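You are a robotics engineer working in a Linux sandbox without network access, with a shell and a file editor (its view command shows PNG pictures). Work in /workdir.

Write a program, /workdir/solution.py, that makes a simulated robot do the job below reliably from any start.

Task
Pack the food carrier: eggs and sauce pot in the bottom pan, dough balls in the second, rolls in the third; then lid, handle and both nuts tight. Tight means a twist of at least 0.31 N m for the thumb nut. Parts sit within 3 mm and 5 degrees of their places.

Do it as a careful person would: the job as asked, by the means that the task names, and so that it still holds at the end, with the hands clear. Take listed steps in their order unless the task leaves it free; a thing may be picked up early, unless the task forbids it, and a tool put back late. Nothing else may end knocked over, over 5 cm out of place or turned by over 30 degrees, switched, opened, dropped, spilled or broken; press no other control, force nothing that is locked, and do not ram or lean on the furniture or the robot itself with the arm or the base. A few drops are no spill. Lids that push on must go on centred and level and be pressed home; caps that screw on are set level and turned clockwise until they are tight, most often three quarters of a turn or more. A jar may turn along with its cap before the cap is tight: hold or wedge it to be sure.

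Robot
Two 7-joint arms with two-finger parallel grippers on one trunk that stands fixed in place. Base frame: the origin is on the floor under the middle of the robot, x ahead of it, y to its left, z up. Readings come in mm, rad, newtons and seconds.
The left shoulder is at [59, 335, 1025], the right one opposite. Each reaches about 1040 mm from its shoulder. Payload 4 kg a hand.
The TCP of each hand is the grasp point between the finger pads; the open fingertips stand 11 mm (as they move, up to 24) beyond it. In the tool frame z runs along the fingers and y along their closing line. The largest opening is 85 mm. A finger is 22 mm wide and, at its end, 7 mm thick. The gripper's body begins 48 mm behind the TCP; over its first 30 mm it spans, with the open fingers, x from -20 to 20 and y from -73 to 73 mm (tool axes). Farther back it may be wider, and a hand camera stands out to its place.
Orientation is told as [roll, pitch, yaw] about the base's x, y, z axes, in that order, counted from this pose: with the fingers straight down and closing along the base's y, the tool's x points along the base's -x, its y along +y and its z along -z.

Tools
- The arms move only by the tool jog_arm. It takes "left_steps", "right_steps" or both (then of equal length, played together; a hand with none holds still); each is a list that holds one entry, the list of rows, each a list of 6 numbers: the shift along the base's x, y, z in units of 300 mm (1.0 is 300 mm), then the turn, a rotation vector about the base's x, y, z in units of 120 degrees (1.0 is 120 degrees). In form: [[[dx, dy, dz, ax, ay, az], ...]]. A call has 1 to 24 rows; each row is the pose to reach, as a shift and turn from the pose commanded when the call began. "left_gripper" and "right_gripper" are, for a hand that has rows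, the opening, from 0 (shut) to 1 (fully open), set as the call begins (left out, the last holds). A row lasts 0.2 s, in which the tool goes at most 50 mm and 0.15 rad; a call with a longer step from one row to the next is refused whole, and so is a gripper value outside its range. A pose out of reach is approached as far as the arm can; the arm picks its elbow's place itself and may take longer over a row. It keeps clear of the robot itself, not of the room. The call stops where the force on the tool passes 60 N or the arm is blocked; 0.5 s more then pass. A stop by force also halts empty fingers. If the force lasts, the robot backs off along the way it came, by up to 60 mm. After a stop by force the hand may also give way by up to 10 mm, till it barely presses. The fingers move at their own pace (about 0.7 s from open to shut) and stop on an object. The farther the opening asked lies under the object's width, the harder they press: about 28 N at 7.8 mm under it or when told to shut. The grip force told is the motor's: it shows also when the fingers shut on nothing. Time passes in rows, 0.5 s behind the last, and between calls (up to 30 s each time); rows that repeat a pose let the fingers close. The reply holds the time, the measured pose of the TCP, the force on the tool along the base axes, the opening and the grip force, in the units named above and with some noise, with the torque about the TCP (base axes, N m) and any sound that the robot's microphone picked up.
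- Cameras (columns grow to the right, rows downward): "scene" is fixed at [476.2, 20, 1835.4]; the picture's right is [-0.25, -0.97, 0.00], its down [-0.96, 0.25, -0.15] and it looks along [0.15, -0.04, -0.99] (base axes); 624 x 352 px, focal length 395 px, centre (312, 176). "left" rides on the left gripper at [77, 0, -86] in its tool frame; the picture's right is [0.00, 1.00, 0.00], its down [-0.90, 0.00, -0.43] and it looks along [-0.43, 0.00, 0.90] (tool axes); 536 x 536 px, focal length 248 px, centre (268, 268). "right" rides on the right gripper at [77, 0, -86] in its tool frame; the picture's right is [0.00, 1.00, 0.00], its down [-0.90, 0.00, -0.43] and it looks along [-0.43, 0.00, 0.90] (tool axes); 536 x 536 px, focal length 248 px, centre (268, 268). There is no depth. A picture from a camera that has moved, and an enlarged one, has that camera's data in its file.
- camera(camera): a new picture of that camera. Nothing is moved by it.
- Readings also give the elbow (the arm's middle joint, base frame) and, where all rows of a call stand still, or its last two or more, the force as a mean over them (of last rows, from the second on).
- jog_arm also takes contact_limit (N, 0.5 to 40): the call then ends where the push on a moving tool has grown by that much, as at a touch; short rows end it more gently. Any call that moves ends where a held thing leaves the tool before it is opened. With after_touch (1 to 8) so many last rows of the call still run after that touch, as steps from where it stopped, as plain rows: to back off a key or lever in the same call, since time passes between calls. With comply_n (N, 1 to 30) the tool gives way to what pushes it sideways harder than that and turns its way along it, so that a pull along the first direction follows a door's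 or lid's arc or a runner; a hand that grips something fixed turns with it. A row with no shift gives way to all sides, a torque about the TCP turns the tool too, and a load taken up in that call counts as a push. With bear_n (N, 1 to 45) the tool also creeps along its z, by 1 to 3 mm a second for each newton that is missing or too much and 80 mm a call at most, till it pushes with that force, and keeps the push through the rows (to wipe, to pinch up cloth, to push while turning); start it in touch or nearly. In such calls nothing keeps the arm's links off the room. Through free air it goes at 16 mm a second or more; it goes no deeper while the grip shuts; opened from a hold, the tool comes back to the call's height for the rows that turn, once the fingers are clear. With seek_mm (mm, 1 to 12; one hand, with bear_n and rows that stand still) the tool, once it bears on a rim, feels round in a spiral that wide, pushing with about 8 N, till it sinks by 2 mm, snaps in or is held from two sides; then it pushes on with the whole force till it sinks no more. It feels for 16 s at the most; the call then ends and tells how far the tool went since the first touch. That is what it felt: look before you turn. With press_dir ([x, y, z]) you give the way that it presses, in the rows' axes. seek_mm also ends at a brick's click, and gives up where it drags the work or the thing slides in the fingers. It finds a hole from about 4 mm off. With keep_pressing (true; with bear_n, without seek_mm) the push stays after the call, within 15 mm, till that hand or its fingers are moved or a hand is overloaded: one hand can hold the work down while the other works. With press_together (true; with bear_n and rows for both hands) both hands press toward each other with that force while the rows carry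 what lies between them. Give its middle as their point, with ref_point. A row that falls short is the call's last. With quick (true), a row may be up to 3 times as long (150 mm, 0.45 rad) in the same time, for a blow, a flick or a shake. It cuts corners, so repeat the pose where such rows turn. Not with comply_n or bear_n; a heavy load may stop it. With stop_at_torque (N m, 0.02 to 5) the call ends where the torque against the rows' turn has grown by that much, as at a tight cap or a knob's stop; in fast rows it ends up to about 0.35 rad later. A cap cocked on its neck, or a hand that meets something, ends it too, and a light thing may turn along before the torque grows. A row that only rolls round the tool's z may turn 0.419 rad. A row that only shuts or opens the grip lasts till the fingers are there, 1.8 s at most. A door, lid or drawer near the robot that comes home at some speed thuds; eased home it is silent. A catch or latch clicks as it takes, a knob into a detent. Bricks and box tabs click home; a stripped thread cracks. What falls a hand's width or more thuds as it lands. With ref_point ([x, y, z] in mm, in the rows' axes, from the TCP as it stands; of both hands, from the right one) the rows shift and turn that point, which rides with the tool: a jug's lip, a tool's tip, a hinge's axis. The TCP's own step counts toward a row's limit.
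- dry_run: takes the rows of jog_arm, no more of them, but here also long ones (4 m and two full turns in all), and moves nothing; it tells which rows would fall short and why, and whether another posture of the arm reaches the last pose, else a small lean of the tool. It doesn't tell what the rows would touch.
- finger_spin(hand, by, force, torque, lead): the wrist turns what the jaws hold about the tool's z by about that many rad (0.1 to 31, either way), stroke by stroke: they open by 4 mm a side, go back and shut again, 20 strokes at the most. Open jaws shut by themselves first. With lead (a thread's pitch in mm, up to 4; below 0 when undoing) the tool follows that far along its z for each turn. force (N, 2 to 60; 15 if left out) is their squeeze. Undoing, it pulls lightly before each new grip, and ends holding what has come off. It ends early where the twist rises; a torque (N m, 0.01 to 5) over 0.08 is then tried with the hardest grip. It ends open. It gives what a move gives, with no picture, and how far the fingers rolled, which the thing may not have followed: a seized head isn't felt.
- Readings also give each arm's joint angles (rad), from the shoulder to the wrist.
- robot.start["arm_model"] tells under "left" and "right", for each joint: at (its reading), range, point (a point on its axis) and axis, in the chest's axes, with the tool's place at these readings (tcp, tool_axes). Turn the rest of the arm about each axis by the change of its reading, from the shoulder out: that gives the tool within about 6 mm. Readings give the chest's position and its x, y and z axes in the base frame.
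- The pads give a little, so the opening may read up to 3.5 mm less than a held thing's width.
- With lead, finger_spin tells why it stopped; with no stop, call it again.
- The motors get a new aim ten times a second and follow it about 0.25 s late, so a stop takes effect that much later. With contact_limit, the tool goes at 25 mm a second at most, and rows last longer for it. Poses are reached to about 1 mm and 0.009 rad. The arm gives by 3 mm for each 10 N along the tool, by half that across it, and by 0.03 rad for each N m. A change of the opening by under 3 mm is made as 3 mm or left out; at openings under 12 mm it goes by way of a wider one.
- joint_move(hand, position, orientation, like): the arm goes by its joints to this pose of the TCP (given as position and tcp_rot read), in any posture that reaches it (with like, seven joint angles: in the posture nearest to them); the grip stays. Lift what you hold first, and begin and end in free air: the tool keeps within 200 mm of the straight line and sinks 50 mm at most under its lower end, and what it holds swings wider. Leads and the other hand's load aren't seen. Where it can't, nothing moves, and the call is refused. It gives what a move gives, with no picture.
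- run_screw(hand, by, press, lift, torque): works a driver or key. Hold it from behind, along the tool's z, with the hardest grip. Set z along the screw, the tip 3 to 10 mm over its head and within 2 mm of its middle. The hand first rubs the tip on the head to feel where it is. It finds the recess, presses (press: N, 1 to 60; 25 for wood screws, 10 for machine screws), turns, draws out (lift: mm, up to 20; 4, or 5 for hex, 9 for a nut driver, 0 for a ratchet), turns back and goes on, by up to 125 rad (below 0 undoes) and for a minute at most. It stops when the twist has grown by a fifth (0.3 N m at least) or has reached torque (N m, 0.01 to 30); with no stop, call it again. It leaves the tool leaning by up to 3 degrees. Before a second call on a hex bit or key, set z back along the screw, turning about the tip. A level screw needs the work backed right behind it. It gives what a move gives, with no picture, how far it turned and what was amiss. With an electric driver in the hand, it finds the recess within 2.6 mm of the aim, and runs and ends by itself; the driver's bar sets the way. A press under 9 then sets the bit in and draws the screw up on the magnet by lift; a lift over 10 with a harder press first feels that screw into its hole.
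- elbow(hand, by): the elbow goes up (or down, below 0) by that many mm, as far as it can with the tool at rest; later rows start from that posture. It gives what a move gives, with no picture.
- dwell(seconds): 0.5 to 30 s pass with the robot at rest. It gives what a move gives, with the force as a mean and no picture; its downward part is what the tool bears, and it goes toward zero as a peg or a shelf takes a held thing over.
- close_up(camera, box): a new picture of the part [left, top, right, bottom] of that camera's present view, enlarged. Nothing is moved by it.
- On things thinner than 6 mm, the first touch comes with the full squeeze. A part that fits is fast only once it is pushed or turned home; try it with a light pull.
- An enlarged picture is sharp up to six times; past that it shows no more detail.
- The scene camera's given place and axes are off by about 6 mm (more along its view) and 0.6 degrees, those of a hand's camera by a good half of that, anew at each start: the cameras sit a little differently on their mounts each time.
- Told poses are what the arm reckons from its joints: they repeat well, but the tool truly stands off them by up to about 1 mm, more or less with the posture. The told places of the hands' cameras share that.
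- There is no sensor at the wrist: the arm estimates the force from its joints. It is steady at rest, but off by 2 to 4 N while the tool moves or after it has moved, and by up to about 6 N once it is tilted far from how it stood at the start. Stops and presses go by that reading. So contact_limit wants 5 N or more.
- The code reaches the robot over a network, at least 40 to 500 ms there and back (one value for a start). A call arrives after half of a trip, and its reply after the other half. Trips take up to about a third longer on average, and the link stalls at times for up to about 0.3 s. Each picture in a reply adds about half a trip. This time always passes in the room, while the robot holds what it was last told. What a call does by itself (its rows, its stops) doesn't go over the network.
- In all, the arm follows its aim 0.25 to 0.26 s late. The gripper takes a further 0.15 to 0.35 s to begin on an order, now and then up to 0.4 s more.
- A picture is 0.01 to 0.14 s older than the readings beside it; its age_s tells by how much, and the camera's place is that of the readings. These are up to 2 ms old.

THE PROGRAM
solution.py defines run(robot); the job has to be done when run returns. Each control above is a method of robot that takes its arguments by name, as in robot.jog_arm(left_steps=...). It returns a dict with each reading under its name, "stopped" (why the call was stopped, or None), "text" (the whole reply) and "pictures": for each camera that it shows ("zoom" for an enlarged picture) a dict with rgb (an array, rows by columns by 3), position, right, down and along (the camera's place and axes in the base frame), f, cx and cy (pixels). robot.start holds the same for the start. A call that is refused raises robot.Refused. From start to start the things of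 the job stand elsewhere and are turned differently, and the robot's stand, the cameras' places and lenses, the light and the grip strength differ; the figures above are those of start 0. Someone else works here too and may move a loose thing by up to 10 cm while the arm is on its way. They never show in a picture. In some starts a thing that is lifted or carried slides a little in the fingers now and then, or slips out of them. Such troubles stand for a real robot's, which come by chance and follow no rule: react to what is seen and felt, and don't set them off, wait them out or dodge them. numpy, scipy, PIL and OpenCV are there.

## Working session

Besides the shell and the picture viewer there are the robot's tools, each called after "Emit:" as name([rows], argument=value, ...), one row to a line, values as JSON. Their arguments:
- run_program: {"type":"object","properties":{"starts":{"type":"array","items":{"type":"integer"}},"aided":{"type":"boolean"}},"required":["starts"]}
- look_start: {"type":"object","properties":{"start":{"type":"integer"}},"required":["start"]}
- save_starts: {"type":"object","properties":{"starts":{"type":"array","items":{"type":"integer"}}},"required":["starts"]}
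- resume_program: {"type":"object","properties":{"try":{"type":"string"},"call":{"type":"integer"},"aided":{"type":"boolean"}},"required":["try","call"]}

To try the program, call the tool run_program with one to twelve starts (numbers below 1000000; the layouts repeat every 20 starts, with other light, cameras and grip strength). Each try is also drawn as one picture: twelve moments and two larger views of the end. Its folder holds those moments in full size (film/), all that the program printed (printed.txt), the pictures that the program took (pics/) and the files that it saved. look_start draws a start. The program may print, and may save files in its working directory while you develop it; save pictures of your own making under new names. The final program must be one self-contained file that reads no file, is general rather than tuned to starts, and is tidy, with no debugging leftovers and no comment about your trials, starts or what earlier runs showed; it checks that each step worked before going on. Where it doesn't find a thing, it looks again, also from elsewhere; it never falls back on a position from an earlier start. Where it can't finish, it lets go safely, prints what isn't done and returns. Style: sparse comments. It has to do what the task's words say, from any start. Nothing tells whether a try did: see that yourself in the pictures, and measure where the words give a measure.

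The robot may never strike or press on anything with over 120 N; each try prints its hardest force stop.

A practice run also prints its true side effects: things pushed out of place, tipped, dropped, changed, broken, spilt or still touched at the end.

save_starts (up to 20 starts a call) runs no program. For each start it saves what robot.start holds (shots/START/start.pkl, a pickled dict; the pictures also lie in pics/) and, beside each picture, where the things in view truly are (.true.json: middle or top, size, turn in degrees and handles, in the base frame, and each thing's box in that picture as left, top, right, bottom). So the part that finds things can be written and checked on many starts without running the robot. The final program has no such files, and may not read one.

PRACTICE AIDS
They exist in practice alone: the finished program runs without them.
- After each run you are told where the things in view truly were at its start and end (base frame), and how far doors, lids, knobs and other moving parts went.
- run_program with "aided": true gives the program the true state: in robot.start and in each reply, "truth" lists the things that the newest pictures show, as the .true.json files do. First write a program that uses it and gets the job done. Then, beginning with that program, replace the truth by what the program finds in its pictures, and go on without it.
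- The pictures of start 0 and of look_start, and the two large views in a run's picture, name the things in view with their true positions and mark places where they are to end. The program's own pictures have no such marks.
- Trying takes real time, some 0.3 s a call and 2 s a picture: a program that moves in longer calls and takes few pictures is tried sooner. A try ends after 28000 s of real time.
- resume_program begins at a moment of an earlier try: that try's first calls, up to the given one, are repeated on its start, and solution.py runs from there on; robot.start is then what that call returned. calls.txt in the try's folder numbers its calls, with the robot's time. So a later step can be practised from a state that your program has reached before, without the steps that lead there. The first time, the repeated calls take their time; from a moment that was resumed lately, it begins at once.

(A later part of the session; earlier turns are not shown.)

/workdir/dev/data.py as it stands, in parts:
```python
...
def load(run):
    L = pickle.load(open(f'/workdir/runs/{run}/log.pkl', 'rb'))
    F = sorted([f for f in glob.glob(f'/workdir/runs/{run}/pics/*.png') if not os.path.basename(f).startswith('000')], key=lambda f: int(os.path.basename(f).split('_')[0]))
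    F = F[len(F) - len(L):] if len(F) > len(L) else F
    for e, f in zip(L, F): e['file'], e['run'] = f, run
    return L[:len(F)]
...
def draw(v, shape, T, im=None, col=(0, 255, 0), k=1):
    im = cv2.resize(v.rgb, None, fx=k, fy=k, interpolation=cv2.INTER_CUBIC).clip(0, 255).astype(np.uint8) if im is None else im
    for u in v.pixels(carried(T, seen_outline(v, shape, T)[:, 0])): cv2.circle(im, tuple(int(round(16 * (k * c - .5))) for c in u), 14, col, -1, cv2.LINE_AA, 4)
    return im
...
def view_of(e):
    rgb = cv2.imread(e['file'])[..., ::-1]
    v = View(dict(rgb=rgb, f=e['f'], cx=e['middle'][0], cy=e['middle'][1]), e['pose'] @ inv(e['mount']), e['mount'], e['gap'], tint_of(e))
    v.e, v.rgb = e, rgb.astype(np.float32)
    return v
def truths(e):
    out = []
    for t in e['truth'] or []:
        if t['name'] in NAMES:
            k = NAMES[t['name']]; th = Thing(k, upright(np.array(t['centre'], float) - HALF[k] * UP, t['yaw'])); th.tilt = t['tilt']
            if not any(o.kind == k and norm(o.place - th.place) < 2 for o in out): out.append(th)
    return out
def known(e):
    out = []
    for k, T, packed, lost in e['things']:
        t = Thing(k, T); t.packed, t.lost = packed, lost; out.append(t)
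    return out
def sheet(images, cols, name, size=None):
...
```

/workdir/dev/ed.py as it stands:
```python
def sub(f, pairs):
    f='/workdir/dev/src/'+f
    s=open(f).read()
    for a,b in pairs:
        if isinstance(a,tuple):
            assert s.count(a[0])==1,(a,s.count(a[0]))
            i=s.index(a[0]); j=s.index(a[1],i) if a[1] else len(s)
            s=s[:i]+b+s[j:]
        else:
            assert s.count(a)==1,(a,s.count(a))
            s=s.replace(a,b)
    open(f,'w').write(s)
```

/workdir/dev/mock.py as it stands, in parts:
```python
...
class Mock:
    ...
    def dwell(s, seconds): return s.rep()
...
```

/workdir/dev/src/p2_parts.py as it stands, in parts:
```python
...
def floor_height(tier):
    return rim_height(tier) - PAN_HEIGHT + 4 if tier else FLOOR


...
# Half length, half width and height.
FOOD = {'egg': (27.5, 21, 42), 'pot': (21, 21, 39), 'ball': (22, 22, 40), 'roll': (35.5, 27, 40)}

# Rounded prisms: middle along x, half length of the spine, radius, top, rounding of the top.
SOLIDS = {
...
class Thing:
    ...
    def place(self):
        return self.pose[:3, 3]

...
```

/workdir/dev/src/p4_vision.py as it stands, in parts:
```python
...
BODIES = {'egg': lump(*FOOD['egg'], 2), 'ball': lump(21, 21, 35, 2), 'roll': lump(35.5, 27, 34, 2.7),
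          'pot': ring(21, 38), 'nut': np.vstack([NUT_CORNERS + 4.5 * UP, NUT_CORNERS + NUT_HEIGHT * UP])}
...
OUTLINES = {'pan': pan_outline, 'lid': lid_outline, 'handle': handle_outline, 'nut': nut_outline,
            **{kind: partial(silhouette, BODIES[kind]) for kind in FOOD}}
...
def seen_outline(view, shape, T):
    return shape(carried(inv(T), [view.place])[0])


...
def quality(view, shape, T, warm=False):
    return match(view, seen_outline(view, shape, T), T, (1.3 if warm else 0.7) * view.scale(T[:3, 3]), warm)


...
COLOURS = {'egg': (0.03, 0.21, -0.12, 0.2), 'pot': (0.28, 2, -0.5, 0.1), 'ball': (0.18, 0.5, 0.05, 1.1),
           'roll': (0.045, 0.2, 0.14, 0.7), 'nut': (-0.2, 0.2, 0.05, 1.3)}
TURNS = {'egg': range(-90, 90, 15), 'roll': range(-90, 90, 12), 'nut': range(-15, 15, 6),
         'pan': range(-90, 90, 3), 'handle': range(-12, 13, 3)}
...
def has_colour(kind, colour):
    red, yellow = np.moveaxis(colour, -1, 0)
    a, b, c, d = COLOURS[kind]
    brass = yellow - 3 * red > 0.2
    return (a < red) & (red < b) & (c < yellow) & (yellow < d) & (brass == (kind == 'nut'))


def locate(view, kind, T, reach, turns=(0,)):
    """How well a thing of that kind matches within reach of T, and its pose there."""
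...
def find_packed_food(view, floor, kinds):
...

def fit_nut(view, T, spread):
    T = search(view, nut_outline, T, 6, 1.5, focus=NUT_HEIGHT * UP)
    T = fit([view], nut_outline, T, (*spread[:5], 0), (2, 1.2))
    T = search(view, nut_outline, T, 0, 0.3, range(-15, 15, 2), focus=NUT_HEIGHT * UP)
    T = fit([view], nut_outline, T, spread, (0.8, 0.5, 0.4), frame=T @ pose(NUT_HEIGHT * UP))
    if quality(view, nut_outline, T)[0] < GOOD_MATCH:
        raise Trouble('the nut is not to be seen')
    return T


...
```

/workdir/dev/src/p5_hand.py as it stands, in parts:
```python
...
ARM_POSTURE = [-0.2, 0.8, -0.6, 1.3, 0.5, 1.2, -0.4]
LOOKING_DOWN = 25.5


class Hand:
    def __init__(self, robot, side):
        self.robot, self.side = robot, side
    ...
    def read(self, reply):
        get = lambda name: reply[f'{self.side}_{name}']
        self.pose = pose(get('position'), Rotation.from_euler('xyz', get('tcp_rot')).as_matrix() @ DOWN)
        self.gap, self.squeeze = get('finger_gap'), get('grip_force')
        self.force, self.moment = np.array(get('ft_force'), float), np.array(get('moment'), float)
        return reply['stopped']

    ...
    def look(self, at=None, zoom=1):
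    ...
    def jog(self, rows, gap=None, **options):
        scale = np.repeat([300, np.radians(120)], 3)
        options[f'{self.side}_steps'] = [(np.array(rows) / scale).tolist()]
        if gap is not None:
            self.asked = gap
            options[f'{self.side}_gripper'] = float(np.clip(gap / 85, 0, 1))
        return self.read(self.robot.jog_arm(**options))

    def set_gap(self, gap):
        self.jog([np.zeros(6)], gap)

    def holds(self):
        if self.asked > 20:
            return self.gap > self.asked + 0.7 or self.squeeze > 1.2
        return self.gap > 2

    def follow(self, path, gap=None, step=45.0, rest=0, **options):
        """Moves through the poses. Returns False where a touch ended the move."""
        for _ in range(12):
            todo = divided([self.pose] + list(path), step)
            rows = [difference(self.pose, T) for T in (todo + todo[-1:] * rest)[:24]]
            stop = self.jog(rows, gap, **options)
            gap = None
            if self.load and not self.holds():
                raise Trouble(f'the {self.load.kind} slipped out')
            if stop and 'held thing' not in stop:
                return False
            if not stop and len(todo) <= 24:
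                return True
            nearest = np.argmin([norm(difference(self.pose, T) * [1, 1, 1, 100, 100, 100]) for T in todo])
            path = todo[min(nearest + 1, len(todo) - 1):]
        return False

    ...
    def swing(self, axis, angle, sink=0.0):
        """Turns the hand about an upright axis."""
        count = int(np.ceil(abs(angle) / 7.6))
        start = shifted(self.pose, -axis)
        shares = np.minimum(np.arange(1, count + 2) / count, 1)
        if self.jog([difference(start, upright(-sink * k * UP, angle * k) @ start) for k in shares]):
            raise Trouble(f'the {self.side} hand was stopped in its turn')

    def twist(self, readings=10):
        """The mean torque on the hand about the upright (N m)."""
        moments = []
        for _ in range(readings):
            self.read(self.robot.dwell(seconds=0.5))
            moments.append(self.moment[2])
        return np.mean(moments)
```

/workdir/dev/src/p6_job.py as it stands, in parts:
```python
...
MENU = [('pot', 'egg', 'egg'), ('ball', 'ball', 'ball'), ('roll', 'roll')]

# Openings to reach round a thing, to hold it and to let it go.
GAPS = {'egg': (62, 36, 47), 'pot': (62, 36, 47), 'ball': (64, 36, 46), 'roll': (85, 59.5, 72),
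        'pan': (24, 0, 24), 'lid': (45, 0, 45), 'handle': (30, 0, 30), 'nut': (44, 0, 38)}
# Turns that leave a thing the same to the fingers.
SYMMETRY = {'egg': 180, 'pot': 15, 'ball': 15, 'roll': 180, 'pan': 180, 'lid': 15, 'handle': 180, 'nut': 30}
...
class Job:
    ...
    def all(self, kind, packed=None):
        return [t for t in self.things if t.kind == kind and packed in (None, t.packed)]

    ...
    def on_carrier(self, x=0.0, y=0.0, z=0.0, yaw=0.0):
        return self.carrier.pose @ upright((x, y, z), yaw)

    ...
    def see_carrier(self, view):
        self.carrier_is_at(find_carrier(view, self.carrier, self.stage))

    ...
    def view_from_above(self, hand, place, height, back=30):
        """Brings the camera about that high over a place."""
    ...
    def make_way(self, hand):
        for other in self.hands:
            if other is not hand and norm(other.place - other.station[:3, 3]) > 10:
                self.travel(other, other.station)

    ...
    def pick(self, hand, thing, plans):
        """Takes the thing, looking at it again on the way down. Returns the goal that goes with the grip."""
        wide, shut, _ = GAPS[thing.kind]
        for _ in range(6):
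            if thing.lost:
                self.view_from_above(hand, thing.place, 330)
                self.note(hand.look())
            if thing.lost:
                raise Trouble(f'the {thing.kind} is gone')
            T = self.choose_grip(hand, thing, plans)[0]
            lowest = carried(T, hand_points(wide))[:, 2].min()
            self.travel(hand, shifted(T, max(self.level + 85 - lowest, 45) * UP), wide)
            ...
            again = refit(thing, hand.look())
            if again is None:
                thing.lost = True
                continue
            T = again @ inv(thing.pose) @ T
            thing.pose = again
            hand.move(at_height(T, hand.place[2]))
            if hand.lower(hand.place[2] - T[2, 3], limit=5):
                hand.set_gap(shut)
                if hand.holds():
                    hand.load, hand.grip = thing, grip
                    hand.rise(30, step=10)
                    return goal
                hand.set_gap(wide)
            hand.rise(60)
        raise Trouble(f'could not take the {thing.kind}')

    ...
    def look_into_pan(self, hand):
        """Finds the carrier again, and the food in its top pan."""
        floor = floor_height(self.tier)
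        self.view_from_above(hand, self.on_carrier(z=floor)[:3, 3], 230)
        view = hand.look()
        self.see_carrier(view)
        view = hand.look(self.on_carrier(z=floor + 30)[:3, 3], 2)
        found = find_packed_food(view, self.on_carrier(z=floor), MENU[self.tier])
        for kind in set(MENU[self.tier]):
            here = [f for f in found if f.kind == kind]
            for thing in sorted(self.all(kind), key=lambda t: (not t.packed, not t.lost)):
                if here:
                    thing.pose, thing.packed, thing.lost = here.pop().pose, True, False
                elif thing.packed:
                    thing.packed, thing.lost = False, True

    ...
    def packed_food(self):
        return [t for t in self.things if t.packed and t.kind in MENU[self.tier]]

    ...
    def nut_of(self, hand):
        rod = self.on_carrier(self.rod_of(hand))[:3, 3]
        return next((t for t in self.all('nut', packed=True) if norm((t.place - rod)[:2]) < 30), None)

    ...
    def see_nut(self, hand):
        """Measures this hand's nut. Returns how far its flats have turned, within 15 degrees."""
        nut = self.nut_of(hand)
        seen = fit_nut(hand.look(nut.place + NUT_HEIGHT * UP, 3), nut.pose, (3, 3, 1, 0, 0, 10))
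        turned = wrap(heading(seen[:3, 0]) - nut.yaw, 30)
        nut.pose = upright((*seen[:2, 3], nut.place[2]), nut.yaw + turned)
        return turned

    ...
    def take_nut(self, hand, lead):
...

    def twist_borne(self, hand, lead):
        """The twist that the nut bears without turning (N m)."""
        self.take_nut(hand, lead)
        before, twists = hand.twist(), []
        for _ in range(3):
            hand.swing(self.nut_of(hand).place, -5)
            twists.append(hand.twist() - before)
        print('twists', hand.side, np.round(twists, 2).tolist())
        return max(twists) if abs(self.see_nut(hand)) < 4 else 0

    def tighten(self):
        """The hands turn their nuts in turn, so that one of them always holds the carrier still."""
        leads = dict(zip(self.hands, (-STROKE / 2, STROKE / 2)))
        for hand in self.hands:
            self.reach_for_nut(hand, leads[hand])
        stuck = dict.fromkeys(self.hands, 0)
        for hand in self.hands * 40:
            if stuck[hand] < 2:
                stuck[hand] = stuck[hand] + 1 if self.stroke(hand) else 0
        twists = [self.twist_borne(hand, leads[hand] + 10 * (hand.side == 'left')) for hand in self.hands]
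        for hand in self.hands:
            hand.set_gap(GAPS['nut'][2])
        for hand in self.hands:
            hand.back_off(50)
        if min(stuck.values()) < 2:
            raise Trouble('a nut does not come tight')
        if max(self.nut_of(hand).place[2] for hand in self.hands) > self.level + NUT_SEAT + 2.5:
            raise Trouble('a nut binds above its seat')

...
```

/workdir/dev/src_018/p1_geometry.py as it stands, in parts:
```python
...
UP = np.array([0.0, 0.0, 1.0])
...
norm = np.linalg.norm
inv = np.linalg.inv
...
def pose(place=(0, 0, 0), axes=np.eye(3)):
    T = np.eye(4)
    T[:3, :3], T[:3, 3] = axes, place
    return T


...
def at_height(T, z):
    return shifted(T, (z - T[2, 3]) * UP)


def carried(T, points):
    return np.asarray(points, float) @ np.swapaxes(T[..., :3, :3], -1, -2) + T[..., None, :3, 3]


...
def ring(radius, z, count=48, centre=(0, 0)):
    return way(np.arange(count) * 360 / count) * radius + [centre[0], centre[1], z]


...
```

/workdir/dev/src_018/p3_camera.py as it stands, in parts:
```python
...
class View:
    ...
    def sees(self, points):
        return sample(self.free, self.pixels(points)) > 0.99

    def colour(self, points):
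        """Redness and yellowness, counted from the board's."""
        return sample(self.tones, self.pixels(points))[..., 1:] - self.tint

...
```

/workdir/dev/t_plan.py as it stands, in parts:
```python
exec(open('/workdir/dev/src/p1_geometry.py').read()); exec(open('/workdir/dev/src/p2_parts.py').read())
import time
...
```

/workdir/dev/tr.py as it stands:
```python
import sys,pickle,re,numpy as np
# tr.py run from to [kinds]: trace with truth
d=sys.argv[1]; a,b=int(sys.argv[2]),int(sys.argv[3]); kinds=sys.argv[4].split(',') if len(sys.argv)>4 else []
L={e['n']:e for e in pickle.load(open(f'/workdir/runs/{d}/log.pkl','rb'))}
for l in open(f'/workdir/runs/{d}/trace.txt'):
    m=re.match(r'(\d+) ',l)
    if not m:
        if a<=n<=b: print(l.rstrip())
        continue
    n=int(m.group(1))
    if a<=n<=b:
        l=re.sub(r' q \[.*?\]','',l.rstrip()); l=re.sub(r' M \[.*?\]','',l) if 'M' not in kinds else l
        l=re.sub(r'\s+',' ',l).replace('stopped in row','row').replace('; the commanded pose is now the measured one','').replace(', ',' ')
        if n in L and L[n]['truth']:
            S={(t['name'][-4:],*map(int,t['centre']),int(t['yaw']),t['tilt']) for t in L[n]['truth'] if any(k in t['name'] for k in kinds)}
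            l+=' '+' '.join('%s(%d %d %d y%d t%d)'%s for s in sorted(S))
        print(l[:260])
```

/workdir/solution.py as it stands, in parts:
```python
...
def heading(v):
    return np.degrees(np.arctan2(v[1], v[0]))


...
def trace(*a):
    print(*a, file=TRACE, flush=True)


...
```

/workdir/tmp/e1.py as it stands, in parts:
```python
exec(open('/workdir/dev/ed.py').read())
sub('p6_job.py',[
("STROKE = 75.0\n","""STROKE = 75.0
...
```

View /workdir/tmp/holds.png

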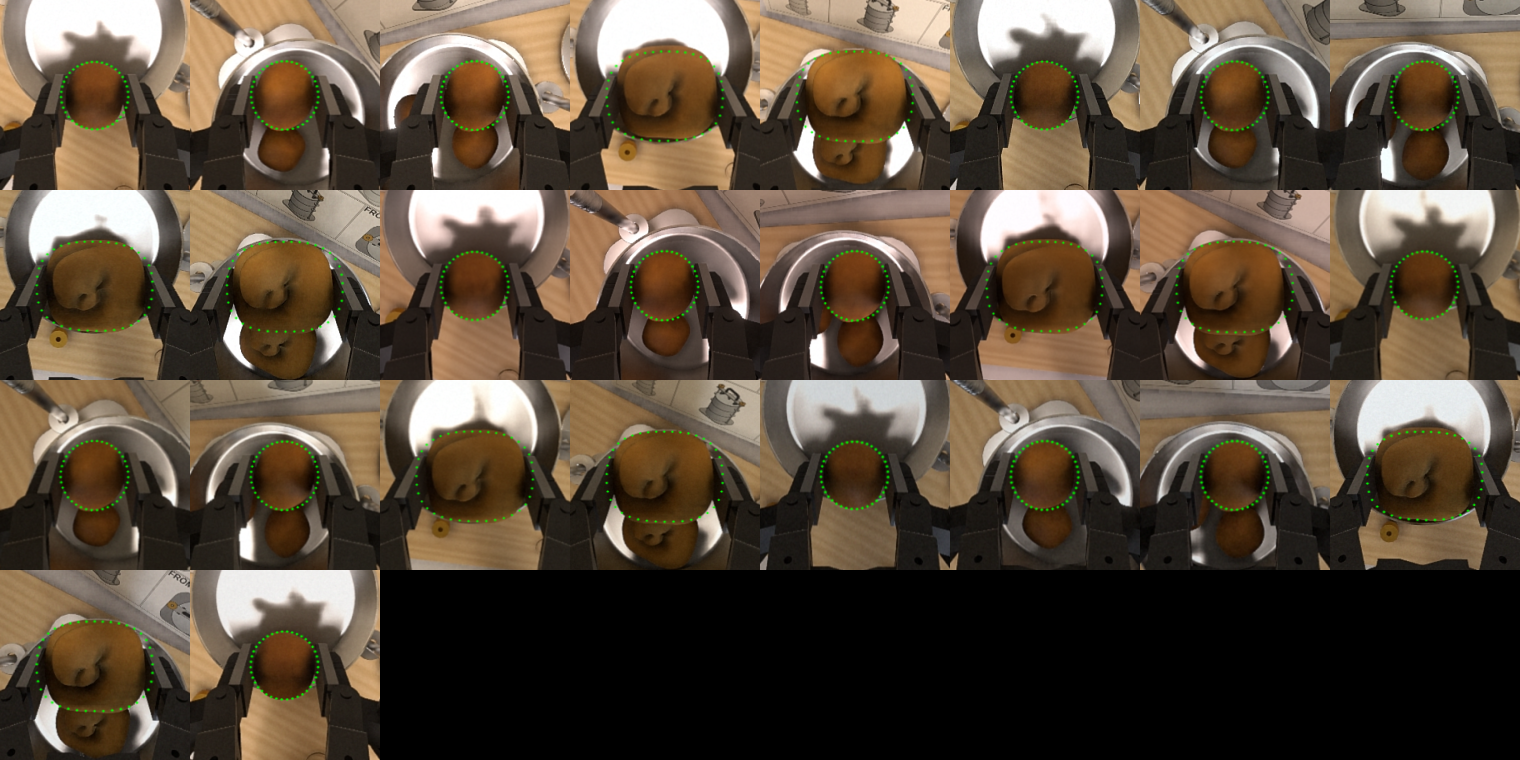

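```bash
cd /workdir; cat runs/023_start5/printed.txt; python3 dev/tr.py 023_start5 199 226 roll | cut -c1-210; cat > dev/t_holds.py <<'EOF'
exec(open('/workdir/dev/data.py').read())
def held_score(view, kind, held, k=0.8):
    outline = seen_outline(view, OUTLINES[kind], held)[:, 0]
    inside = carried(held, k * outline + (1-k) * outline.mean(0))
    c=view.colour(inside[view.sees(inside)])
    return has_colour(kind, c).mean(), (c[:,0]>COLOURS[kind][0]).mean(), (c[:,0]>0.6*COLOURS[kind][0]).mean()
for run in [f'023_start{s}' for s in range(1,7)]:
    L=load(run)
    for i,e in enumerate(L):
        if e['load'] in ('ball','roll') and e['tag'].startswith('pack') and 'pick' not in e['tag']:
            out=[]
            for f in (e,L[i-1],L[i-2]):
                out.append('%.2f/%.2f/%.2f'%held_score(view_of(f),e['load'],f['tool']@inv(e['grip'])))
            print(run[-1],e['n'],e['load'],*out)
EOF
python3 dev/t_holds.py
```

```text
rolls: the roll is not in the pan [call 226]; trying again
twists left [-0.11, -0.04, -0.47]
twists right [0.36, 0.52, 0.5]
The carrier is packed.
calls 694 time 1242.4 cpu 51
199 362.6 jog r pack/pick/set_gap 1 p [760.3 -346.5 756.8] [ 0.3 22.2 179.8] F [1.0 -1.8 -0.7] gap 60.4 0.0
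200 364.0 jog r pack/pick/rise 3 p [760.2 -347.1 786.0] [ 0.4 22.2 179.8] F [0.5 -1.1 -1.5] gap 60.4 1.2
201 369.7 jog r pack/travel 23 p [765.2 35.5 941.9] [ -0.1 21.9 -173.3] F [-0.3 -1.3 -3.8] gap 60.4 1.3
202 None camera right pack/look roll(674 -345 748 y-90 t0) roll(771 36 933 y-83 t0)
203 371.4 jog r pack 2 p [764.9 35.5 943.1] [ -0.1 21.9 -172.8] F [0.0 -0.2 -4.0] gap 60.4 1.6
204 374.6 jog r pack/lower 12 p [765.2 35.6 884.2] [ 0. 21.9 -172.8] F [-0.6 -1.8 -0.9] gap 60.4 1.5
205 376.1 jog r pack/let_go/set_gap 1 p [765.1 35.7 884.5] [ -0.1 21.9 -172.8] F [-0.8 -1.8 -0.4] gap 71.6 0.0
206 378.1 jog r pack/rise 6 p [764.9 36.7 942.2] [ -0.1 21.8 -172.8] F [-0.4 -1.5 -1.5] gap 71.6 0.0
207 380.1 jog r pack/look_into_pan/view_from_above/travel 6 p [735.3 10.1 965.6] [ -0.1 25.7 -153.1] F [1.0 -1.9 -2.5] gap 71.6 0.1
208 None camera right pack/look_into_pan/look roll(674 -345 748 y-90 t0) roll(771 34 866 y-82 t0)
209 None close_up right pack/look_into_pan/look roll(674 -345 748 y-90 t0) roll(771 34 866 y-82 t0)
210 385.1 jog r pack/pick/travel 12 p [668.7 -347.4 826.8] [ -0.1 30. -177.8] F [0.0 -1.3 -2.0] gap 85.2 0.1
211 None camera right pack/pick/look roll(674 -345 748 y-90 t0) roll(771 34 866 y-82 t0)
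212 387.2 jog r pack/pick/travel 4 p [669.5 -346.4 790.9] [ 0.3 30.1 180. ] F [0.4 -2.3 -2.0] gap 85.2 0.0
213 None camera right pack/pick/look roll(674 -345 748 y-90 t0) roll(771 34 866 y-82 t0)
214 388.8 jog r pack/pick 1 p [668.3 -347.0 791.3] [ -0.2 30. 179.2] F [1.3 -2.9 -0.6] gap 85.2 0.1
215 391.2 jog r pack/pick/lower 8 p [668.0 -346.7 755.2] [ -0.1 29.9 179.5] F [0.6 -1.6 -1.8] gap 85.2 0.2
216 392.6 jog r pack/pick/set_gap 1 p [668.5 -346.6 757.5] [ -0.1 30.1 179.5] F [-2.4 -1.4 1.5] gap 60.8 4.0
217 394.0 jog r pack/pick/rise 3 p [668.4 -346.4 785.0] [ -0.1 29.9 179.5] F [0.3 0.0 -2.8] gap 60.8 3.5
218 399.9 jog r pack/travel 24 p [817.7 55.9 941.6] [ 0. 29.9 -153. ] F [0.2 -2.3 -2.6] gap 60.8 3.6
219 None camera right pack/look roll(771 34 866 y-82 t0) roll(824 59 932 y-63 t0)
220 401.6 jog r pack 2 p [817.7 55.9 942.0] [ 0. 30. -153.] F [0.6 -2.5 -1.9] gap 60.8 3.4
221 404.8 jog r pack/lower 12 p [817.9 55.8 883.8] [ 0. 30. -153.] F [-0.5 -2.4 -1.8] gap 60.8 3.1
222 406.1 jog r pack/let_go/set_gap 1 p [818.0 55.7 883.7] [ 0. 30. -152.5] F [1.4 -1.9 -2.8] gap 72.0 0.1
223 408.1 jog r pack/rise 6 p [817.9 55.8 942.5] [ 0. 30. -152.5] F [0.4 -1.4 -2.3] gap 72.0 0.0
224 410.1 jog r pack/look_into_pan/view_from_above/travel 6 p [734.4 12.3 963.8] [ 0.3 25.6 -152.9] F [0.0 -1.7 -2.2] gap 72.0 0.0
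225 None camera right pack/look_into_pan/look roll(772 35 866 y-82 t0) roll(823 58 866 y-60 t0)
226 None close_up right pack/look_into_pan/look roll(772 35 866 y-82 t0) roll(823 58 866 y-60 t0)
TROUBLE the roll is not in the pan
1 103 ball 0.94/0.97/1.00 0.45/0.45/0.47 0.28/0.28/0.28
1 120 ball 1.00/1.00/1.00 0.55/0.55/0.60 0.33/0.33/0.35
1 151 ball 1.00/1.00/1.00 0.42/0.42/0.45 0.30/0.30/0.30
1 201 roll 0.77/1.00/1.00 0.30/0.55/0.65 0.23/0.42/0.55
1 218 roll 0.59/1.00/1.00 0.33/0.53/0.75 0.25/0.28/0.33
2 103 ball 0.89/0.89/1.00 0.45/0.45/0.47 0.30/0.30/0.30
2 120 ball 1.00/1.00/1.00 0.53/0.53/0.55 0.33/0.33/0.35
2 137 ball 1.00/1.00/1.00 0.55/0.55/0.55 0.30/0.30/0.30
2 184 roll 0.72/1.00/1.00 0.33/0.55/0.68 0.33/0.42/0.57
2 201 roll 0.56/1.00/1.00 0.28/0.45/0.55 0.15/0.30/0.38
3 104 ball 0.71/0.71/1.00 0.45/0.45/0.45 0.25/0.25/0.28
3 121 ball 0.95/0.97/1.00 0.53/0.53/0.55 0.33/0.33/0.35
3 138 ball 0.89/0.89/1.00 0.50/0.50/0.53 0.30/0.30/0.33
3 193 roll 0.70/1.00/1.00 0.35/0.50/0.62 0.33/0.42/0.47
3 210 roll 0.66/1.00/1.00 0.33/0.47/0.53 0.23/0.28/0.30
4 127 ball 0.58/0.61/1.00 0.42/0.42/0.45 0.28/0.28/0.30
4 144 ball 0.95/0.95/1.00 0.53/0.53/0.53 0.28/0.28/0.33
4 161 ball 0.89/0.92/1.00 0.50/0.50/0.55 0.30/0.30/0.30
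4 215 roll 0.73/1.00/1.00 0.35/0.47/0.53 0.33/0.40/0.42
4 232 roll 0.67/1.00/1.00 0.33/0.40/0.45 0.20/0.25/0.25
5 111 ball 0.77/0.77/1.00 0.42/0.42/0.45 0.30/0.30/0.30
5 128 ball 0.86/0.97/1.00 0.55/0.55/0.57 0.33/0.33/0.35
5 145 ball 0.83/0.89/1.00 0.55/0.55/0.60 0.33/0.33/0.35
5 202 roll 0.81/1.00/1.00 0.40/0.60/0.68 0.23/0.33/0.40
5 219 roll 0.62/1.00/1.00 0.35/0.47/0.53 0.20/0.28/0.28
6 108 ball 0.94/0.97/1.00 0.45/0.45/0.47 0.30/0.30/0.30
```

```bash
cd /workdir; cat > dev/t_packed.py <<'EOF'
exec(open('/workdir/dev/data.py').read())
ims=[]
for run in sys.argv[1:]:
    L=load(run)
    for i,e in enumerate(L):
        if 'look_into_pan' in e['tag'] and e['zoom']:
            K=known(e); tier=sum(t.packed and t.kind=='pan' for t in K); car=[t for t in K if t.kind=='carrier'][0]
            floor=car.pose@pose(floor_height(tier)*UP); v=view_of(e)
            tr=[t for t in truths(e) if t.kind in MENU[tier] and norm((t.place-floor[:3,3])[:2])<60 and abs(t.place[2]-floor[2,3])<20]
            found=find_packed_food(v,floor,MENU[tier]); out=[]
            im=None
            for t in tr:
                s,T=locate(v,t.kind,at_height(t.pose,floor[2,3]),9,TURNS.get(t.kind,(0,)))
                inside=carried(T,np.vstack([ring(k, 0, 12) for k in (0.4, 0.7)]) * FOOD[t.kind] + BODIES[t.kind][:, 2].mean() * UP)
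                d=min([norm((f.place-t.place)[:2]) for f in found if f.kind==t.kind],default=99)
                out.append('%s q%.2f c%.2f d%.0f'%(t.kind[0],quality(v,OUTLINES[t.kind],T,True)[0],has_colour(t.kind,v.colour(inside)).mean(),d))
                im=draw(v,OUTLINES[t.kind],T,im)
            if len(tr)==len(MENU[tier]) or len(found)!=len(tr): print(run[-2:],e['n'],len(found),len(tr),' | '.join(out)); ims.append(im if im is not None else v.rgb)
sheet(ims,6,'packed.png',260)
EOF
python3 dev/t_packed.py 023_start{1,2,3,4,5}
```

```text
t1 61 3 3 e q0.98 c1.00 d1 | e q0.98 c1.00 d2 | p q1.00 c1.00 d0
t1 158 3 3 b q0.98 c1.00 d1 | b q0.99 c0.92 d2 | b q0.95 c0.88 d1
t1 225 2 2 r q0.55 c1.00 d5 | r q0.88 c0.71 d1
t2 61 3 3 e q0.99 c1.00 d2 | e q0.98 c1.00 d2 | p q1.00 c1.00 d0
t2 144 3 3 b q0.94 c1.00 d1 | b q0.99 c0.88 d1 | b q0.96 c0.83 d1
t2 208 2 2 r q0.94 c0.83 d1 | r q0.97 c0.83 d0
t3 61 3 3 e q0.88 c1.00 d2 | e q0.98 c1.00 d2 | p q1.00 c1.00 d0
t3 145 3 3 b q0.97 c1.00 d0 | b q0.99 c1.00 d2 | b q0.98 c0.83 d1
t3 217 2 2 r q0.92 c0.96 d1 | r q0.85 c0.83 d0
t4 61 3 3 e q0.98 c1.00 d1 | e q0.98 c1.00 d2 | p q1.00 c1.00 d0
t4 168 3 3 b q0.97 c1.00 d0 | b q0.99 c1.00 d2 | b q0.98 c0.92 d1
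t4 239 2 2 r q0.95 c0.92 d1 | r q0.84 c0.88 d1
t5 61 3 3 e q0.98 c1.00 d2 | e q0.98 c1.00 d1 | p q1.00 c1.00 d1
t5 152 3 3 b q0.93 c1.00 d0 | b q0.99 c1.00 d2 | b q0.98 c0.83 d1
t5 226 1 2 r q0.93 c0.96 d2 | r q0.78 c0.58 d58
t5 251 2 2 r q0.90 c0.92 d2 | r q0.86 c0.67 d1
```

View /workdir/tmp/packed.png

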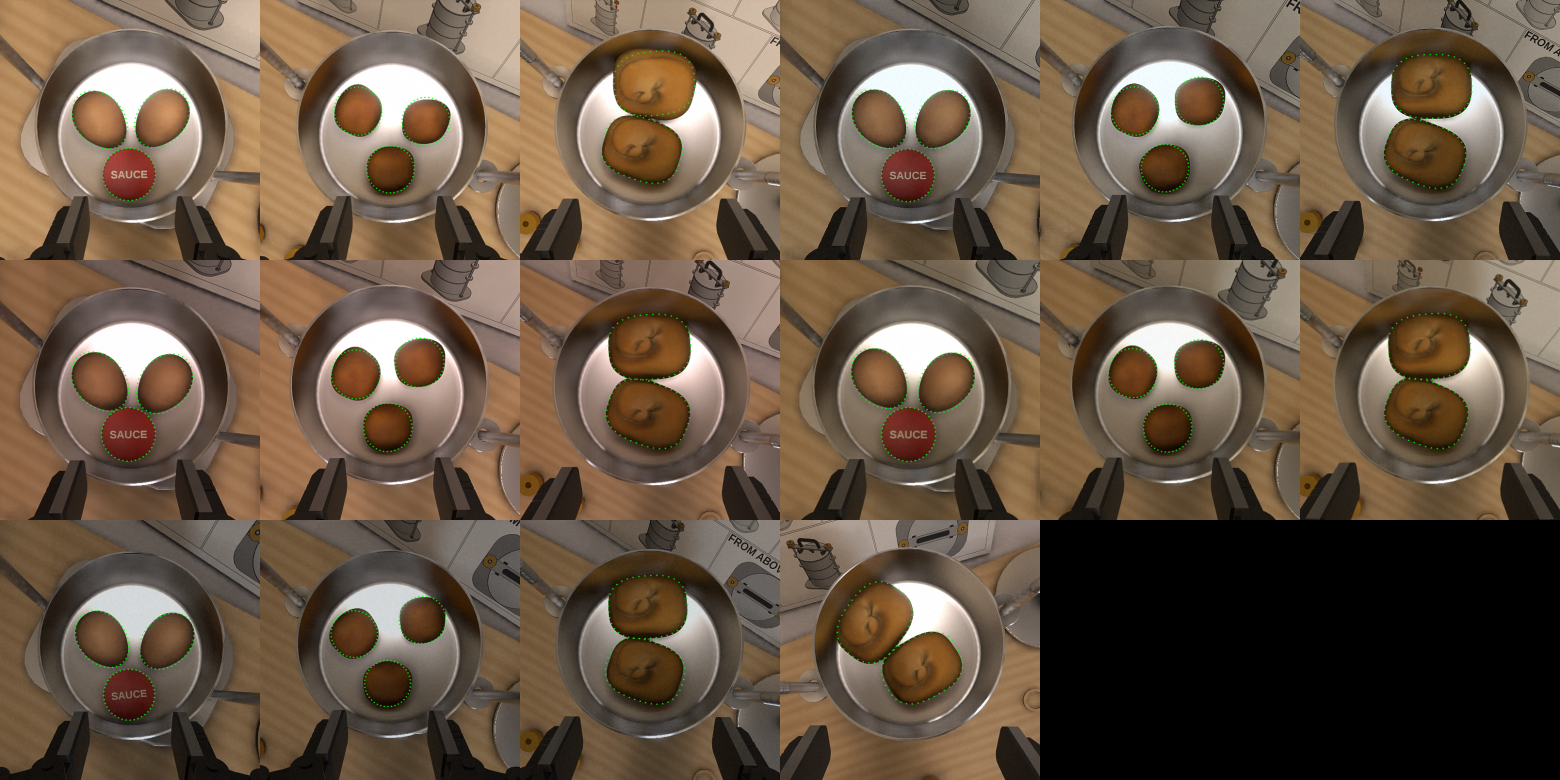

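```bash
cd /workdir; cat > tmp/c.py <<'EOF'
exec(open('/workdir/dev/data.py').read())
import collections
D=collections.defaultdict(list)
for run in [f'023_start{s}' for s in range(1,6)]:
    L=load(run)
    for i,e in enumerate(L):
        if ('look_into_pan' in e['tag'] and e['zoom']) or e['tag'] in('survey/look','pack/pick/look'):
            v=view_of(e); K=known(e); tier=sum(t.packed and t.kind=='pan' for t in K)
            for t in truths(e):
                if t.kind in FOOD:
                    inpan=abs(t.place[1]-40)<60 and t.place[0]>720
                    if inpan!=e['zoom'] or (inpan and t.kind not in MENU[tier]): continue
                    inside=carried(t.pose,np.vstack([ring(k, 0, 12) for k in (0.4, 0.7)]) * FOOD[t.kind] + BODIES[t.kind][:, 2].mean() * UP)
                    if v.sees(inside).all(): D[t.kind,inpan].append(v.colour(inside))
for k,c in sorted(D.items()):
    c=np.vstack(c); print(k,len(c),'red',np.percentile(c[:,0],[2,10,50,90,98]),'yel',np.percentile(c[:,1],[2,10,50,90,98]),'brass',np.percentile(c[:,1]-3*c[:,0],[2,10,50,90,98]))
EOF
python3 tmp/c.py
```

```text
('ball', np.True_) 720 red [0.17 0.22 0.27 0.31 0.33] yel [-0.    0.18  0.35  0.52  0.59] brass [-0.69 -0.6  -0.46 -0.32 -0.24]
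('egg', np.True_) 360 red [0.08 0.1  0.12 0.14 0.15] yel [-0.04 -0.02  0.01  0.04  0.06] brass [-0.44 -0.4  -0.34 -0.29 -0.26]
('pot', np.True_) 360 red [0.36 0.54 0.66 0.8  0.92] yel [-0.28 -0.26 -0.23 -0.18 -0.15] brass [-2.95 -2.62 -2.21 -1.87 -1.27]
('roll', np.True_) 408 red [0.08 0.11 0.17 0.21 0.22] yel [0.18 0.22 0.4  0.51 0.58] brass [-0.2  -0.17 -0.12 -0.04  0.02]
```

```bash
cd /workdir; for s in 2 3 4; do head -3 runs/023_start$s/printed.txt; done; for s in 2 3; do grep -B3 -A2 TROUBLE runs/023_start$s/trace.txt | sed -E 's/ q \[[^]]*\]//; s/ M \[[^]]*\]//' | cut -c1-250; done; python3 - <<'EOF'
import pickle
L=pickle.load(open('/workdir/runs/024_start1/log.pkl','rb'))
for e in L[-1:]:
    for t in e['truth']:
        if 'ball' in t['name']: print(t)
EOF
grep -E "dwe" runs/023_start2/trace.txt | head -3; tail -32 runs/023_start1/calls.txt | head -3
```

```text
lid: the lid slipped out [call 231]; trying again
twists left [-0.22, -0.3, -0.27]
twists right [0.31, 0.27, 0.24]
handle: the handle slipped out [call 256]; trying again
twists left [-0.01, -0.14, -0.17]
twists right [0.42, 0.36, 0.3]
twists left [-0.11, -0.08, -0.17]
twists right [0.14, 0.26, 0.29]
The carrier is packed.
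229 377.6 jog r put_lid/pick/lower 6 p [766.7, -178.6, 762.2] [   0.1   27.9 -167.9] F [1.0, 3.6, 1.3] gap 44.7 0.1  
230 379.1 jog r put_lid/pick/set_gap 1 p [766.8, -178.1, 763.1] [   0.1   28.  -167.9] F [0.2, 2.4, 4.3] gap 23.5 29.0  
231 380.8 jog r put_lid/pick/rise 3 p [766.9, -178.4, 792.3] [   0.1   28.  -167.9] F [-0.4, 3.5, 2.5] gap 0.0 23.6 STOP stopped in row 3 (right hand): the held thing left the tool; the commanded pose is now the 
TROUBLE the lid slipped out
232 381.5 jog l free_hands/set_gap 1 p [540.3, 267.8, 1010.2] [   0.    25.6 -180. ] F [-0.7, -0.6, 0.2] gap 24.1 0.0 STOP stopped in row 1 (right hand): the held thing left the tool; the commanded pose is now the 
233 382.3 jog r free_hands/set_gap 1 p [766.8, -178.4, 792.3] [   0.1   28.  -167.9] F [-0.5, 3.4, 2.4] gap 0.0 23.3  
254 447.9 jog l put_handle/pick/set_gap 1 p [743.3, 444.9, 800.8] [-25.1   5.8 177.4] F [-0.9, 0.3, 1.4] gap 13.7 30.8  
255 449.2 jog l put_handle/pick/rise 3 p [743.2, 444.7, 830.7] [-25.    5.8 177.5] F [-0.7, -0.2, -0.2] gap 13.7 30.7  
256 451.1 jog l put_handle/thread_on/travel 24 p [743.5, 444.7, 923.3] [-25.    5.8 177.5] F [0.7, -1.0, 0.1] gap 0.0 25.0 STOP stopped in row 4 (left hand): the held thing left the tool; the commanded pose is now the  
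TROUBLE the handle slipped out
257 452.1 jog l free_hands/set_gap 1 p [743.5, 444.7, 923.2] [-25.    5.8 177.5] F [0.4, -0.9, 0.0] gap 0.0 25.3  
258 453.1 jog r free_hands/set_gap 1 p [540.4, -267.4, 1010.4] [  -0.1   25.5 -180. ] F [0.2, -1.1, 0.1] gap 45.6 0.0  
{'name': 'dough ball', 'centre': [678.0, -101.0, 746.0], 'size': [44.0, 43.0, 40.0], 'yaw': -73.0, 'tilt': 27, 'foot_top_z': [715.0, 777.0]}
{'name': 'dough ball', 'centre': [678.0, -179.0, 745.0], 'size': [44.0, 43.0, 40.0], 'yaw': -80.0, 'tilt': 18, 'foot_top_z': [719.0, 772.0]}
{'name': 'dough ball', 'centre': [678.0, -257.0, 762.0], 'size': [44.0, 43.0, 40.0], 'yaw': -78.0, 'tilt': 18, 'foot_top_z': [734.0, 791.0]}
582 996.7 dwe r tighten/twist_borne/twist 0 p [786.0, -50.7, 955.7] [  -0.5   29.9 -126.8] F [-1.9, 2.9, 1.4] M [-0.32, 0.09, 0.14] gap 28.7 28.8 q [0.1, 1.0, -0.5, 0.7, 0.1, 1.0, 0.6]  
583 997.9 dwe r tighten/twist_borne/twist 0 p [786.0, -50.7, 955.7] [  -0.5   30.  -126.8] F [-1.7, 2.2, 1.8] M [-0.26, 0.25, 0.23] gap 28.7 28.7 q [0.1, 1.0, -0.5, 0.7, 0.1, 1.0, 0.6]  
584 999.1 dwe r tighten/twist_borne/twist 0 p [786.1, -50.7, 955.7] [  -0.5   29.9 -126.8] F [-1.8, 2.3, 1.7] M [-0.31, 0.14, 0.19] gap 28.7 28.7 q [0.1, 1.0, -0.5, 0.7, 0.1, 1.0, 0.6]  
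657 1035.0 s dwell
658 1035.9 s jog_arm
659 1037.0 s dwell
```

```bash
cd /workdir; cp -r dev/src dev/src_023; cat > tmp/e25.py <<'EOF'
exec(open('/workdir/dev/ed.py').read())
sub('p4_vision.py',[("'roll': (0.045, 0.2, 0.14, 0.7)","'roll': (0.045, 0.25, 0.14, 0.7)"),
("def fit_nut(view, T, spread):",'''def fills_grip(view, kind, held):
    """Whether soft food is seen where the fingers should hold it."""
    outline = carried(held, seen_outline(view, OUTLINES[kind], held)[:, 0])
    inside = 0.8 * outline + 0.2 * outline.mean(0)
    return (view.colour(inside[view.sees(inside)])[:, 0] > 0.6 * COLOURS[kind][0]).mean() > 0.88


def fit_nut(view, T, spread):''')])
sub('p2_parts.py',[("'roll': (35.5, 27, 40)}\n","'roll': (35.5, 27, 40)}\nSOFT = ('ball', 'roll')\n")])
sub('p5_hand.py',[(("    def holds(self):","    def follow("),'''    def pinch(self, gap):
        """Closes on something soft and waits till the fingers are at rest. Returns their force."""
        self.set_gap(gap)
        forces = []
        for _ in range(12):
            before = self.gap
            at_rest = not self.jog(np.zeros((3, 6))) and abs(self.gap - before) < 0.7 and self.squeeze < 6
            forces = forces + [self.squeeze] if at_rest else []
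            if len(forces) == 2:
                return np.mean(forces)
        return 0.0

    def take(self, kind):
        """Closes the fingers, on soft food no further than it needs. Returns whether they hold."""
        wide, shut, _ = GAPS[kind]
        if kind not in SOFT:
            self.set_gap(shut)
            return self.holds()
        for gap in np.arange(shut, shut - 8, -1.2):
            if self.pinch(gap) > 0.5:
                return True
            self.set_gap(wide)
        return False

    def holds(self):
        if self.asked < 20:
            return self.gap > 2
        if self.squeeze < 0.5 and self.load and self.load.kind in SOFT:
            return fills_grip(self.look(), self.load.kind, self.held)
        return self.squeeze >= 0.5

'''),
("LOOKING_DOWN = 25.5\n",'''LOOKING_DOWN = 25.5
# Openings to reach round a thing, to hold it and to let it go.
GAPS = {'egg': (62, 36, 47), 'pot': (62, 36, 47), 'ball': (64, 39.5, 47), 'roll': (85, 60, 72),
        'pan': (24, 0, 24), 'lid': (45, 0, 45), 'handle': (30, 0, 30), 'nut': (44, 0, 38)}
'''),
(("    def twist(self",None),'''    def twist(self, axis):
        """The mean torque on the hand about an upright axis (N m)."""
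        torques = []
        for _ in range(8):
            self.read(self.robot.dwell(seconds=0.5))
            torques.append(self.moment[2] + np.cross(self.place - axis, self.force)[2] / 1000)
        return np.mean(torques)


''')])
sub('p6_job.py',[(("# Openings to reach round","# Turns that leave"),""),
("        wide, shut, _ = GAPS[thing.kind]\n        for _ in range(6):","        wide = GAPS[thing.kind][0]\n        for _ in range(6):"),
('''                hand.set_gap(shut)
                if hand.holds():
''','''                if hand.take(thing.kind):
'''),
(("        floor = floor_height(self.tier)\n        self.view_from_above(hand, self.on_carrier(z=floor)","        for kind in set(MENU[self.tier]):"),'''        floor, found = floor_height(self.tier), []
        for viewer in sorted(self.hands, key=lambda other: other is not hand):
            self.make_way(viewer)
            self.view_from_above(viewer, self.on_carrier(z=floor)[:3, 3], 230)
            self.see_carrier(viewer.look())
            view = viewer.look(self.on_carrier(z=floor + 30)[:3, 3], 2)
            found = max(find_packed_food(view, self.on_carrier(z=floor), MENU[self.tier]), found, key=len)
            if len(found) >= len(self.packed_food()):
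                break
        self.make_way(hand)
'''),
(("    def twist_borne(","    def tighten("),'''    def twist_borne(self, hand, lead):
        """The twist that the nut bears without turning (N m)."""
        nut = self.nut_of(hand)
        self.take_nut(hand, lead)
        hand.swing(nut.place, -6)
        twisting = hand.twist(nut.place)
        hand.set_gap(GAPS['nut'][2])
        return (twisting - hand.twist(nut.place)) * (abs(self.see_nut(hand)) < 4)

''')])
EOF
python3 tmp/e25.py; cat > dev/x_twist.py <<'EOF'


def _twist_borne(self, hand, lead):
    nut = self.nut_of(hand)
    def sample_(tag):
        M = []
        for _ in range(6):
            hand.read(hand.robot.dwell(seconds=0.5))
            M.append([*hand.moment, *hand.force, hand.moment[2] + np.cross(hand.place - nut.place, hand.force)[2] / 1000])
        long = []
        for _ in range(2):
            hand.read(hand.robot.dwell(seconds=3))
            long.append(hand.moment[2])
        M = np.array(M)
        trace('TW', hand.side, tag, 'axis %.2f Mz %.2f sd %.2f' % (M[:, 6].mean(), M[:, 2].mean(), M[:, 2].std()), 'long', long, 'Mxy %.2f %.2f' % tuple(M[:, :2].mean(0)), 'F', M[:, 3:6].mean(0),
              'yaw %.2f' % heading(hand.pose[:3, 1]), 'gap', hand.gap)
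        return M[:, 6].mean()
    out = []
    for angle in (3, 6, 10, 18):
        self.take_nut(hand, lead)
        sample_('closed')
        hand.swing(nut.place, -angle)
        a = sample_('turned%d' % angle)
        hand.set_gap(38)
        out.append(a - sample_('open'))
    print('twists', hand.side, np.round(out, 2).tolist(), 'turned', round(self.see_nut(hand), 1))
    return max(out)


Job.twist_borne = _twist_borne
EOF
dev/build.sh dev; python3 dev/lint.py; cat dev/x_twist.py >> solution.py; cat dev/par.sh; sed -n 1,40p dev/t_find.py
```

```text
1677 /workdir/solution.py
undefined {}
unused ['twists', '_', '__getattr__']
attrs set()
long [622]
#!/bin/bash
export OMP_NUM_THREADS=1 OPENBLAS_NUM_THREADS=1; cd /workdir
f=$1; shift
python3 $f 0 2 "$@" > tmp/o1 2>&1 & python3 $f 1 2 "$@" > tmp/o2 2>&1; wait; cat tmp/o1 tmp/o2
exec(open('/workdir/dev/data.py').read())
import collections
def err(t,T):
    d=difference(t.pose,T); per={'nut':30,'pot':1e-3,'ball':1e-3,'lid':1e-3}.get(t.kind,180)
    return np.r_[d[:2],wrap(heading(T[:3,0])-t.yaw,per)]
E_=collections.defaultdict(list)
for run in RUNS[int(sys.argv[1])::int(sys.argv[2])]:
    L=load(run); V=[view_of(e) for e in L[:2]]; t0=time.process_time()
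    C=Thing('carrier',spot_carrier(V,0,range(660,780,15))); t1=time.process_time()
    tn=[board_tint(v,C)-v.tint for v in V]
    for v,t in zip(V,tn): v.tint=v.tint+t
    F=find_things(V,[k for k in KIT if k!='carrier'],C.place[2],[C]); t2=time.process_time()
    TR=truths(dict(truth=L[0]['truth']+L[1]['truth'])); out=[]
    for t in TR:
        if t.kind=='carrier': continue
        m=[f for f in F if f.kind==t.kind and norm((f.place-t.place)[:2])<15]
        if m: F.remove(m[0]); E_[t.kind].append(err(t,m[0].pose))
        else: out.append(f'MISS {t.kind} {t.place}')
    print(run,C.place,round(C.yaw,1),np.ravel(tn),out,[('FALSE',f.kind,f.place) for f in F],round(t1-t0,1),round(t2-t1,1),flush=True)
for k,e in E_.items(): e=np.array(e); print(k,len(e),'mean',e.mean(0),'sd',e.std(0),'max',abs(e).max(0))
```

```bash
cd /workdir; dev/par.sh dev/t_find.py | cut -c1-170
```

```text
018_start1 [788.76  40.29 727.57] -89.9 [ 0.    0.01 -0.   -0.  ] [] [] 4.6 2.9
018_start3 [788.58  40.16 726.99] -89.5 [ 0.    0.   -0.   -0.01] [] [('FALSE', 'egg', array([840.4 , 412.47, 726.99]))] 4.2 2.6
018_start5 [789.84  39.74 726.89] -90.0 [ 0.01  0.01  0.   -0.01] [] [] 4.1 2.6
022_start7 [789.47  40.16 727.74] -89.4 [ 0.    0.01 -0.   -0.01] [] [] 4.1 2.8
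022_start9 [787.82  40.83 728.38] -89.8 [ 0.    0.01 -0.   -0.01] [] [] 4.3 2.3
022_start11 [789.93  40.14 725.66] -89.9 [ 0.    0.01 -0.   -0.  ] [] [] 3.9 2.5
022_start13 [790.71  41.54 727.15] -89.5 [ 0.01  0.01  0.   -0.  ] [] [] 3.9 2.3
022_start15 [788.05  40.61 727.11] -89.5 [ 0.01  0.    0.   -0.01] [] [] 4.4 2.8
022_start17 [789.43  39.95 726.93] -89.8 [ 0.    0.01 -0.   -0.01] [] [] 3.8 2.8
pan 18 mean [ 0.6  -0.6  -0.07] sd [0.96 0.64 0.12] max [2.14 1.21 0.34]
egg 18 mean [-0.12  0.22 -5.52] sd [1.01 0.69 1.27] max [1.6  1.32 8.18]
pot 9 mean [ 0.21 -0.03 -0.  ] sd [0.91 0.55 0.  ] max [1.73 1.22 0.  ]
ball 27 mean [-1.16 -0.85  0.  ] sd [1.2  0.61 0.  ] max [3.16 2.26 0.  ]
roll 18 mean [ 0.78 -1.15  0.05] sd [1.53 0.7  1.88] max [3.47 2.47 3.58]
lid 9 mean [ 1.   -0.35 -0.  ] sd [1.78 0.61 0.  ] max [3.72 1.38 0.  ]
handle 9 mean [ 0.68 -1.03 -0.05] sd [0.86 0.73 0.12] max [1.59 2.23 0.19]
nut 18 mean [ 0.89 -0.34 -1.61] sd [ 0.92  0.84 10.07] max [ 2.26  1.86 14.81]
018_start2 [789.66  41.42 727.75] -89.8 [ 0.    0.01 -0.   -0.01] [] [] 4.2 2.4
018_start4 [789.11  39.83 729.53] -89.7 [ 0.01  0.01 -0.   -0.01] [] [] 4.3 2.8
018_start6 [790.12  40.95 728.91] -89.7 [ 0.01  0.02  0.   -0.  ] [] [] 4.0 3.0
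022_start8 [789.1   41.16 726.79] -89.9 [ 0.    0.01 -0.   -0.01] [] [] 4.0 2.8
022_start10 [789.15  41.32 726.31] -89.4 [ 0.    0.01 -0.   -0.  ] [] [] 4.5 2.6
022_start12 [788.79  39.2  726.11] -90.0 [ 0.    0.   -0.   -0.01] [] [] 4.0 2.6
022_start14 [789.03  40.93 726.54] -89.5 [ 0.    0.    0.   -0.01] [] [] 3.8 2.3
022_start16 [788.25  41.58 726.52] -88.8 [ 0.    0.   -0.   -0.01] [] [] 3.8 2.7
022_start18 [790.12  40.13 726.77] -89.6 [ 0.01  0.    0.   -0.01] [] [('FALSE', 'egg', array([841.18, 415.26, 726.77]))] 4.1 2.9
pan 18 mean [ 0.41 -0.62  0.02] sd [1.05 0.77 0.21] max [2.54 2.46 0.42]
egg 18 mean [-0.08  0.4  -4.18] sd [1.02 0.75 2.14] max [2.05 1.43 9.25]
pot 9 mean [ 0.17 -0.03 -0.  ] sd [0.85 0.43 0.  ] max [1.62 1.12 0.  ]
ball 27 mean [-1.17 -0.84  0.  ] sd [1.06 0.66 0.  ] max [3.35 2.35 0.  ]
roll 18 mean [ 0.74 -1.02 -0.15] sd [1.22 0.59 2.09] max [3.37 2.44 5.14]
lid 9 mean [ 0.85 -0.17 -0.  ] sd [1.25 0.53 0.  ] max [2.83 0.93 0.  ]
handle 9 mean [ 0.13 -1.11 -0.04] sd [0.84 0.89 0.21] max [1.63 3.12 0.38]
nut 18 mean [ 0.66 -0.7   0.66] sd [ 0.98  0.63 10.58] max [ 2.54  1.8  14.77]
```

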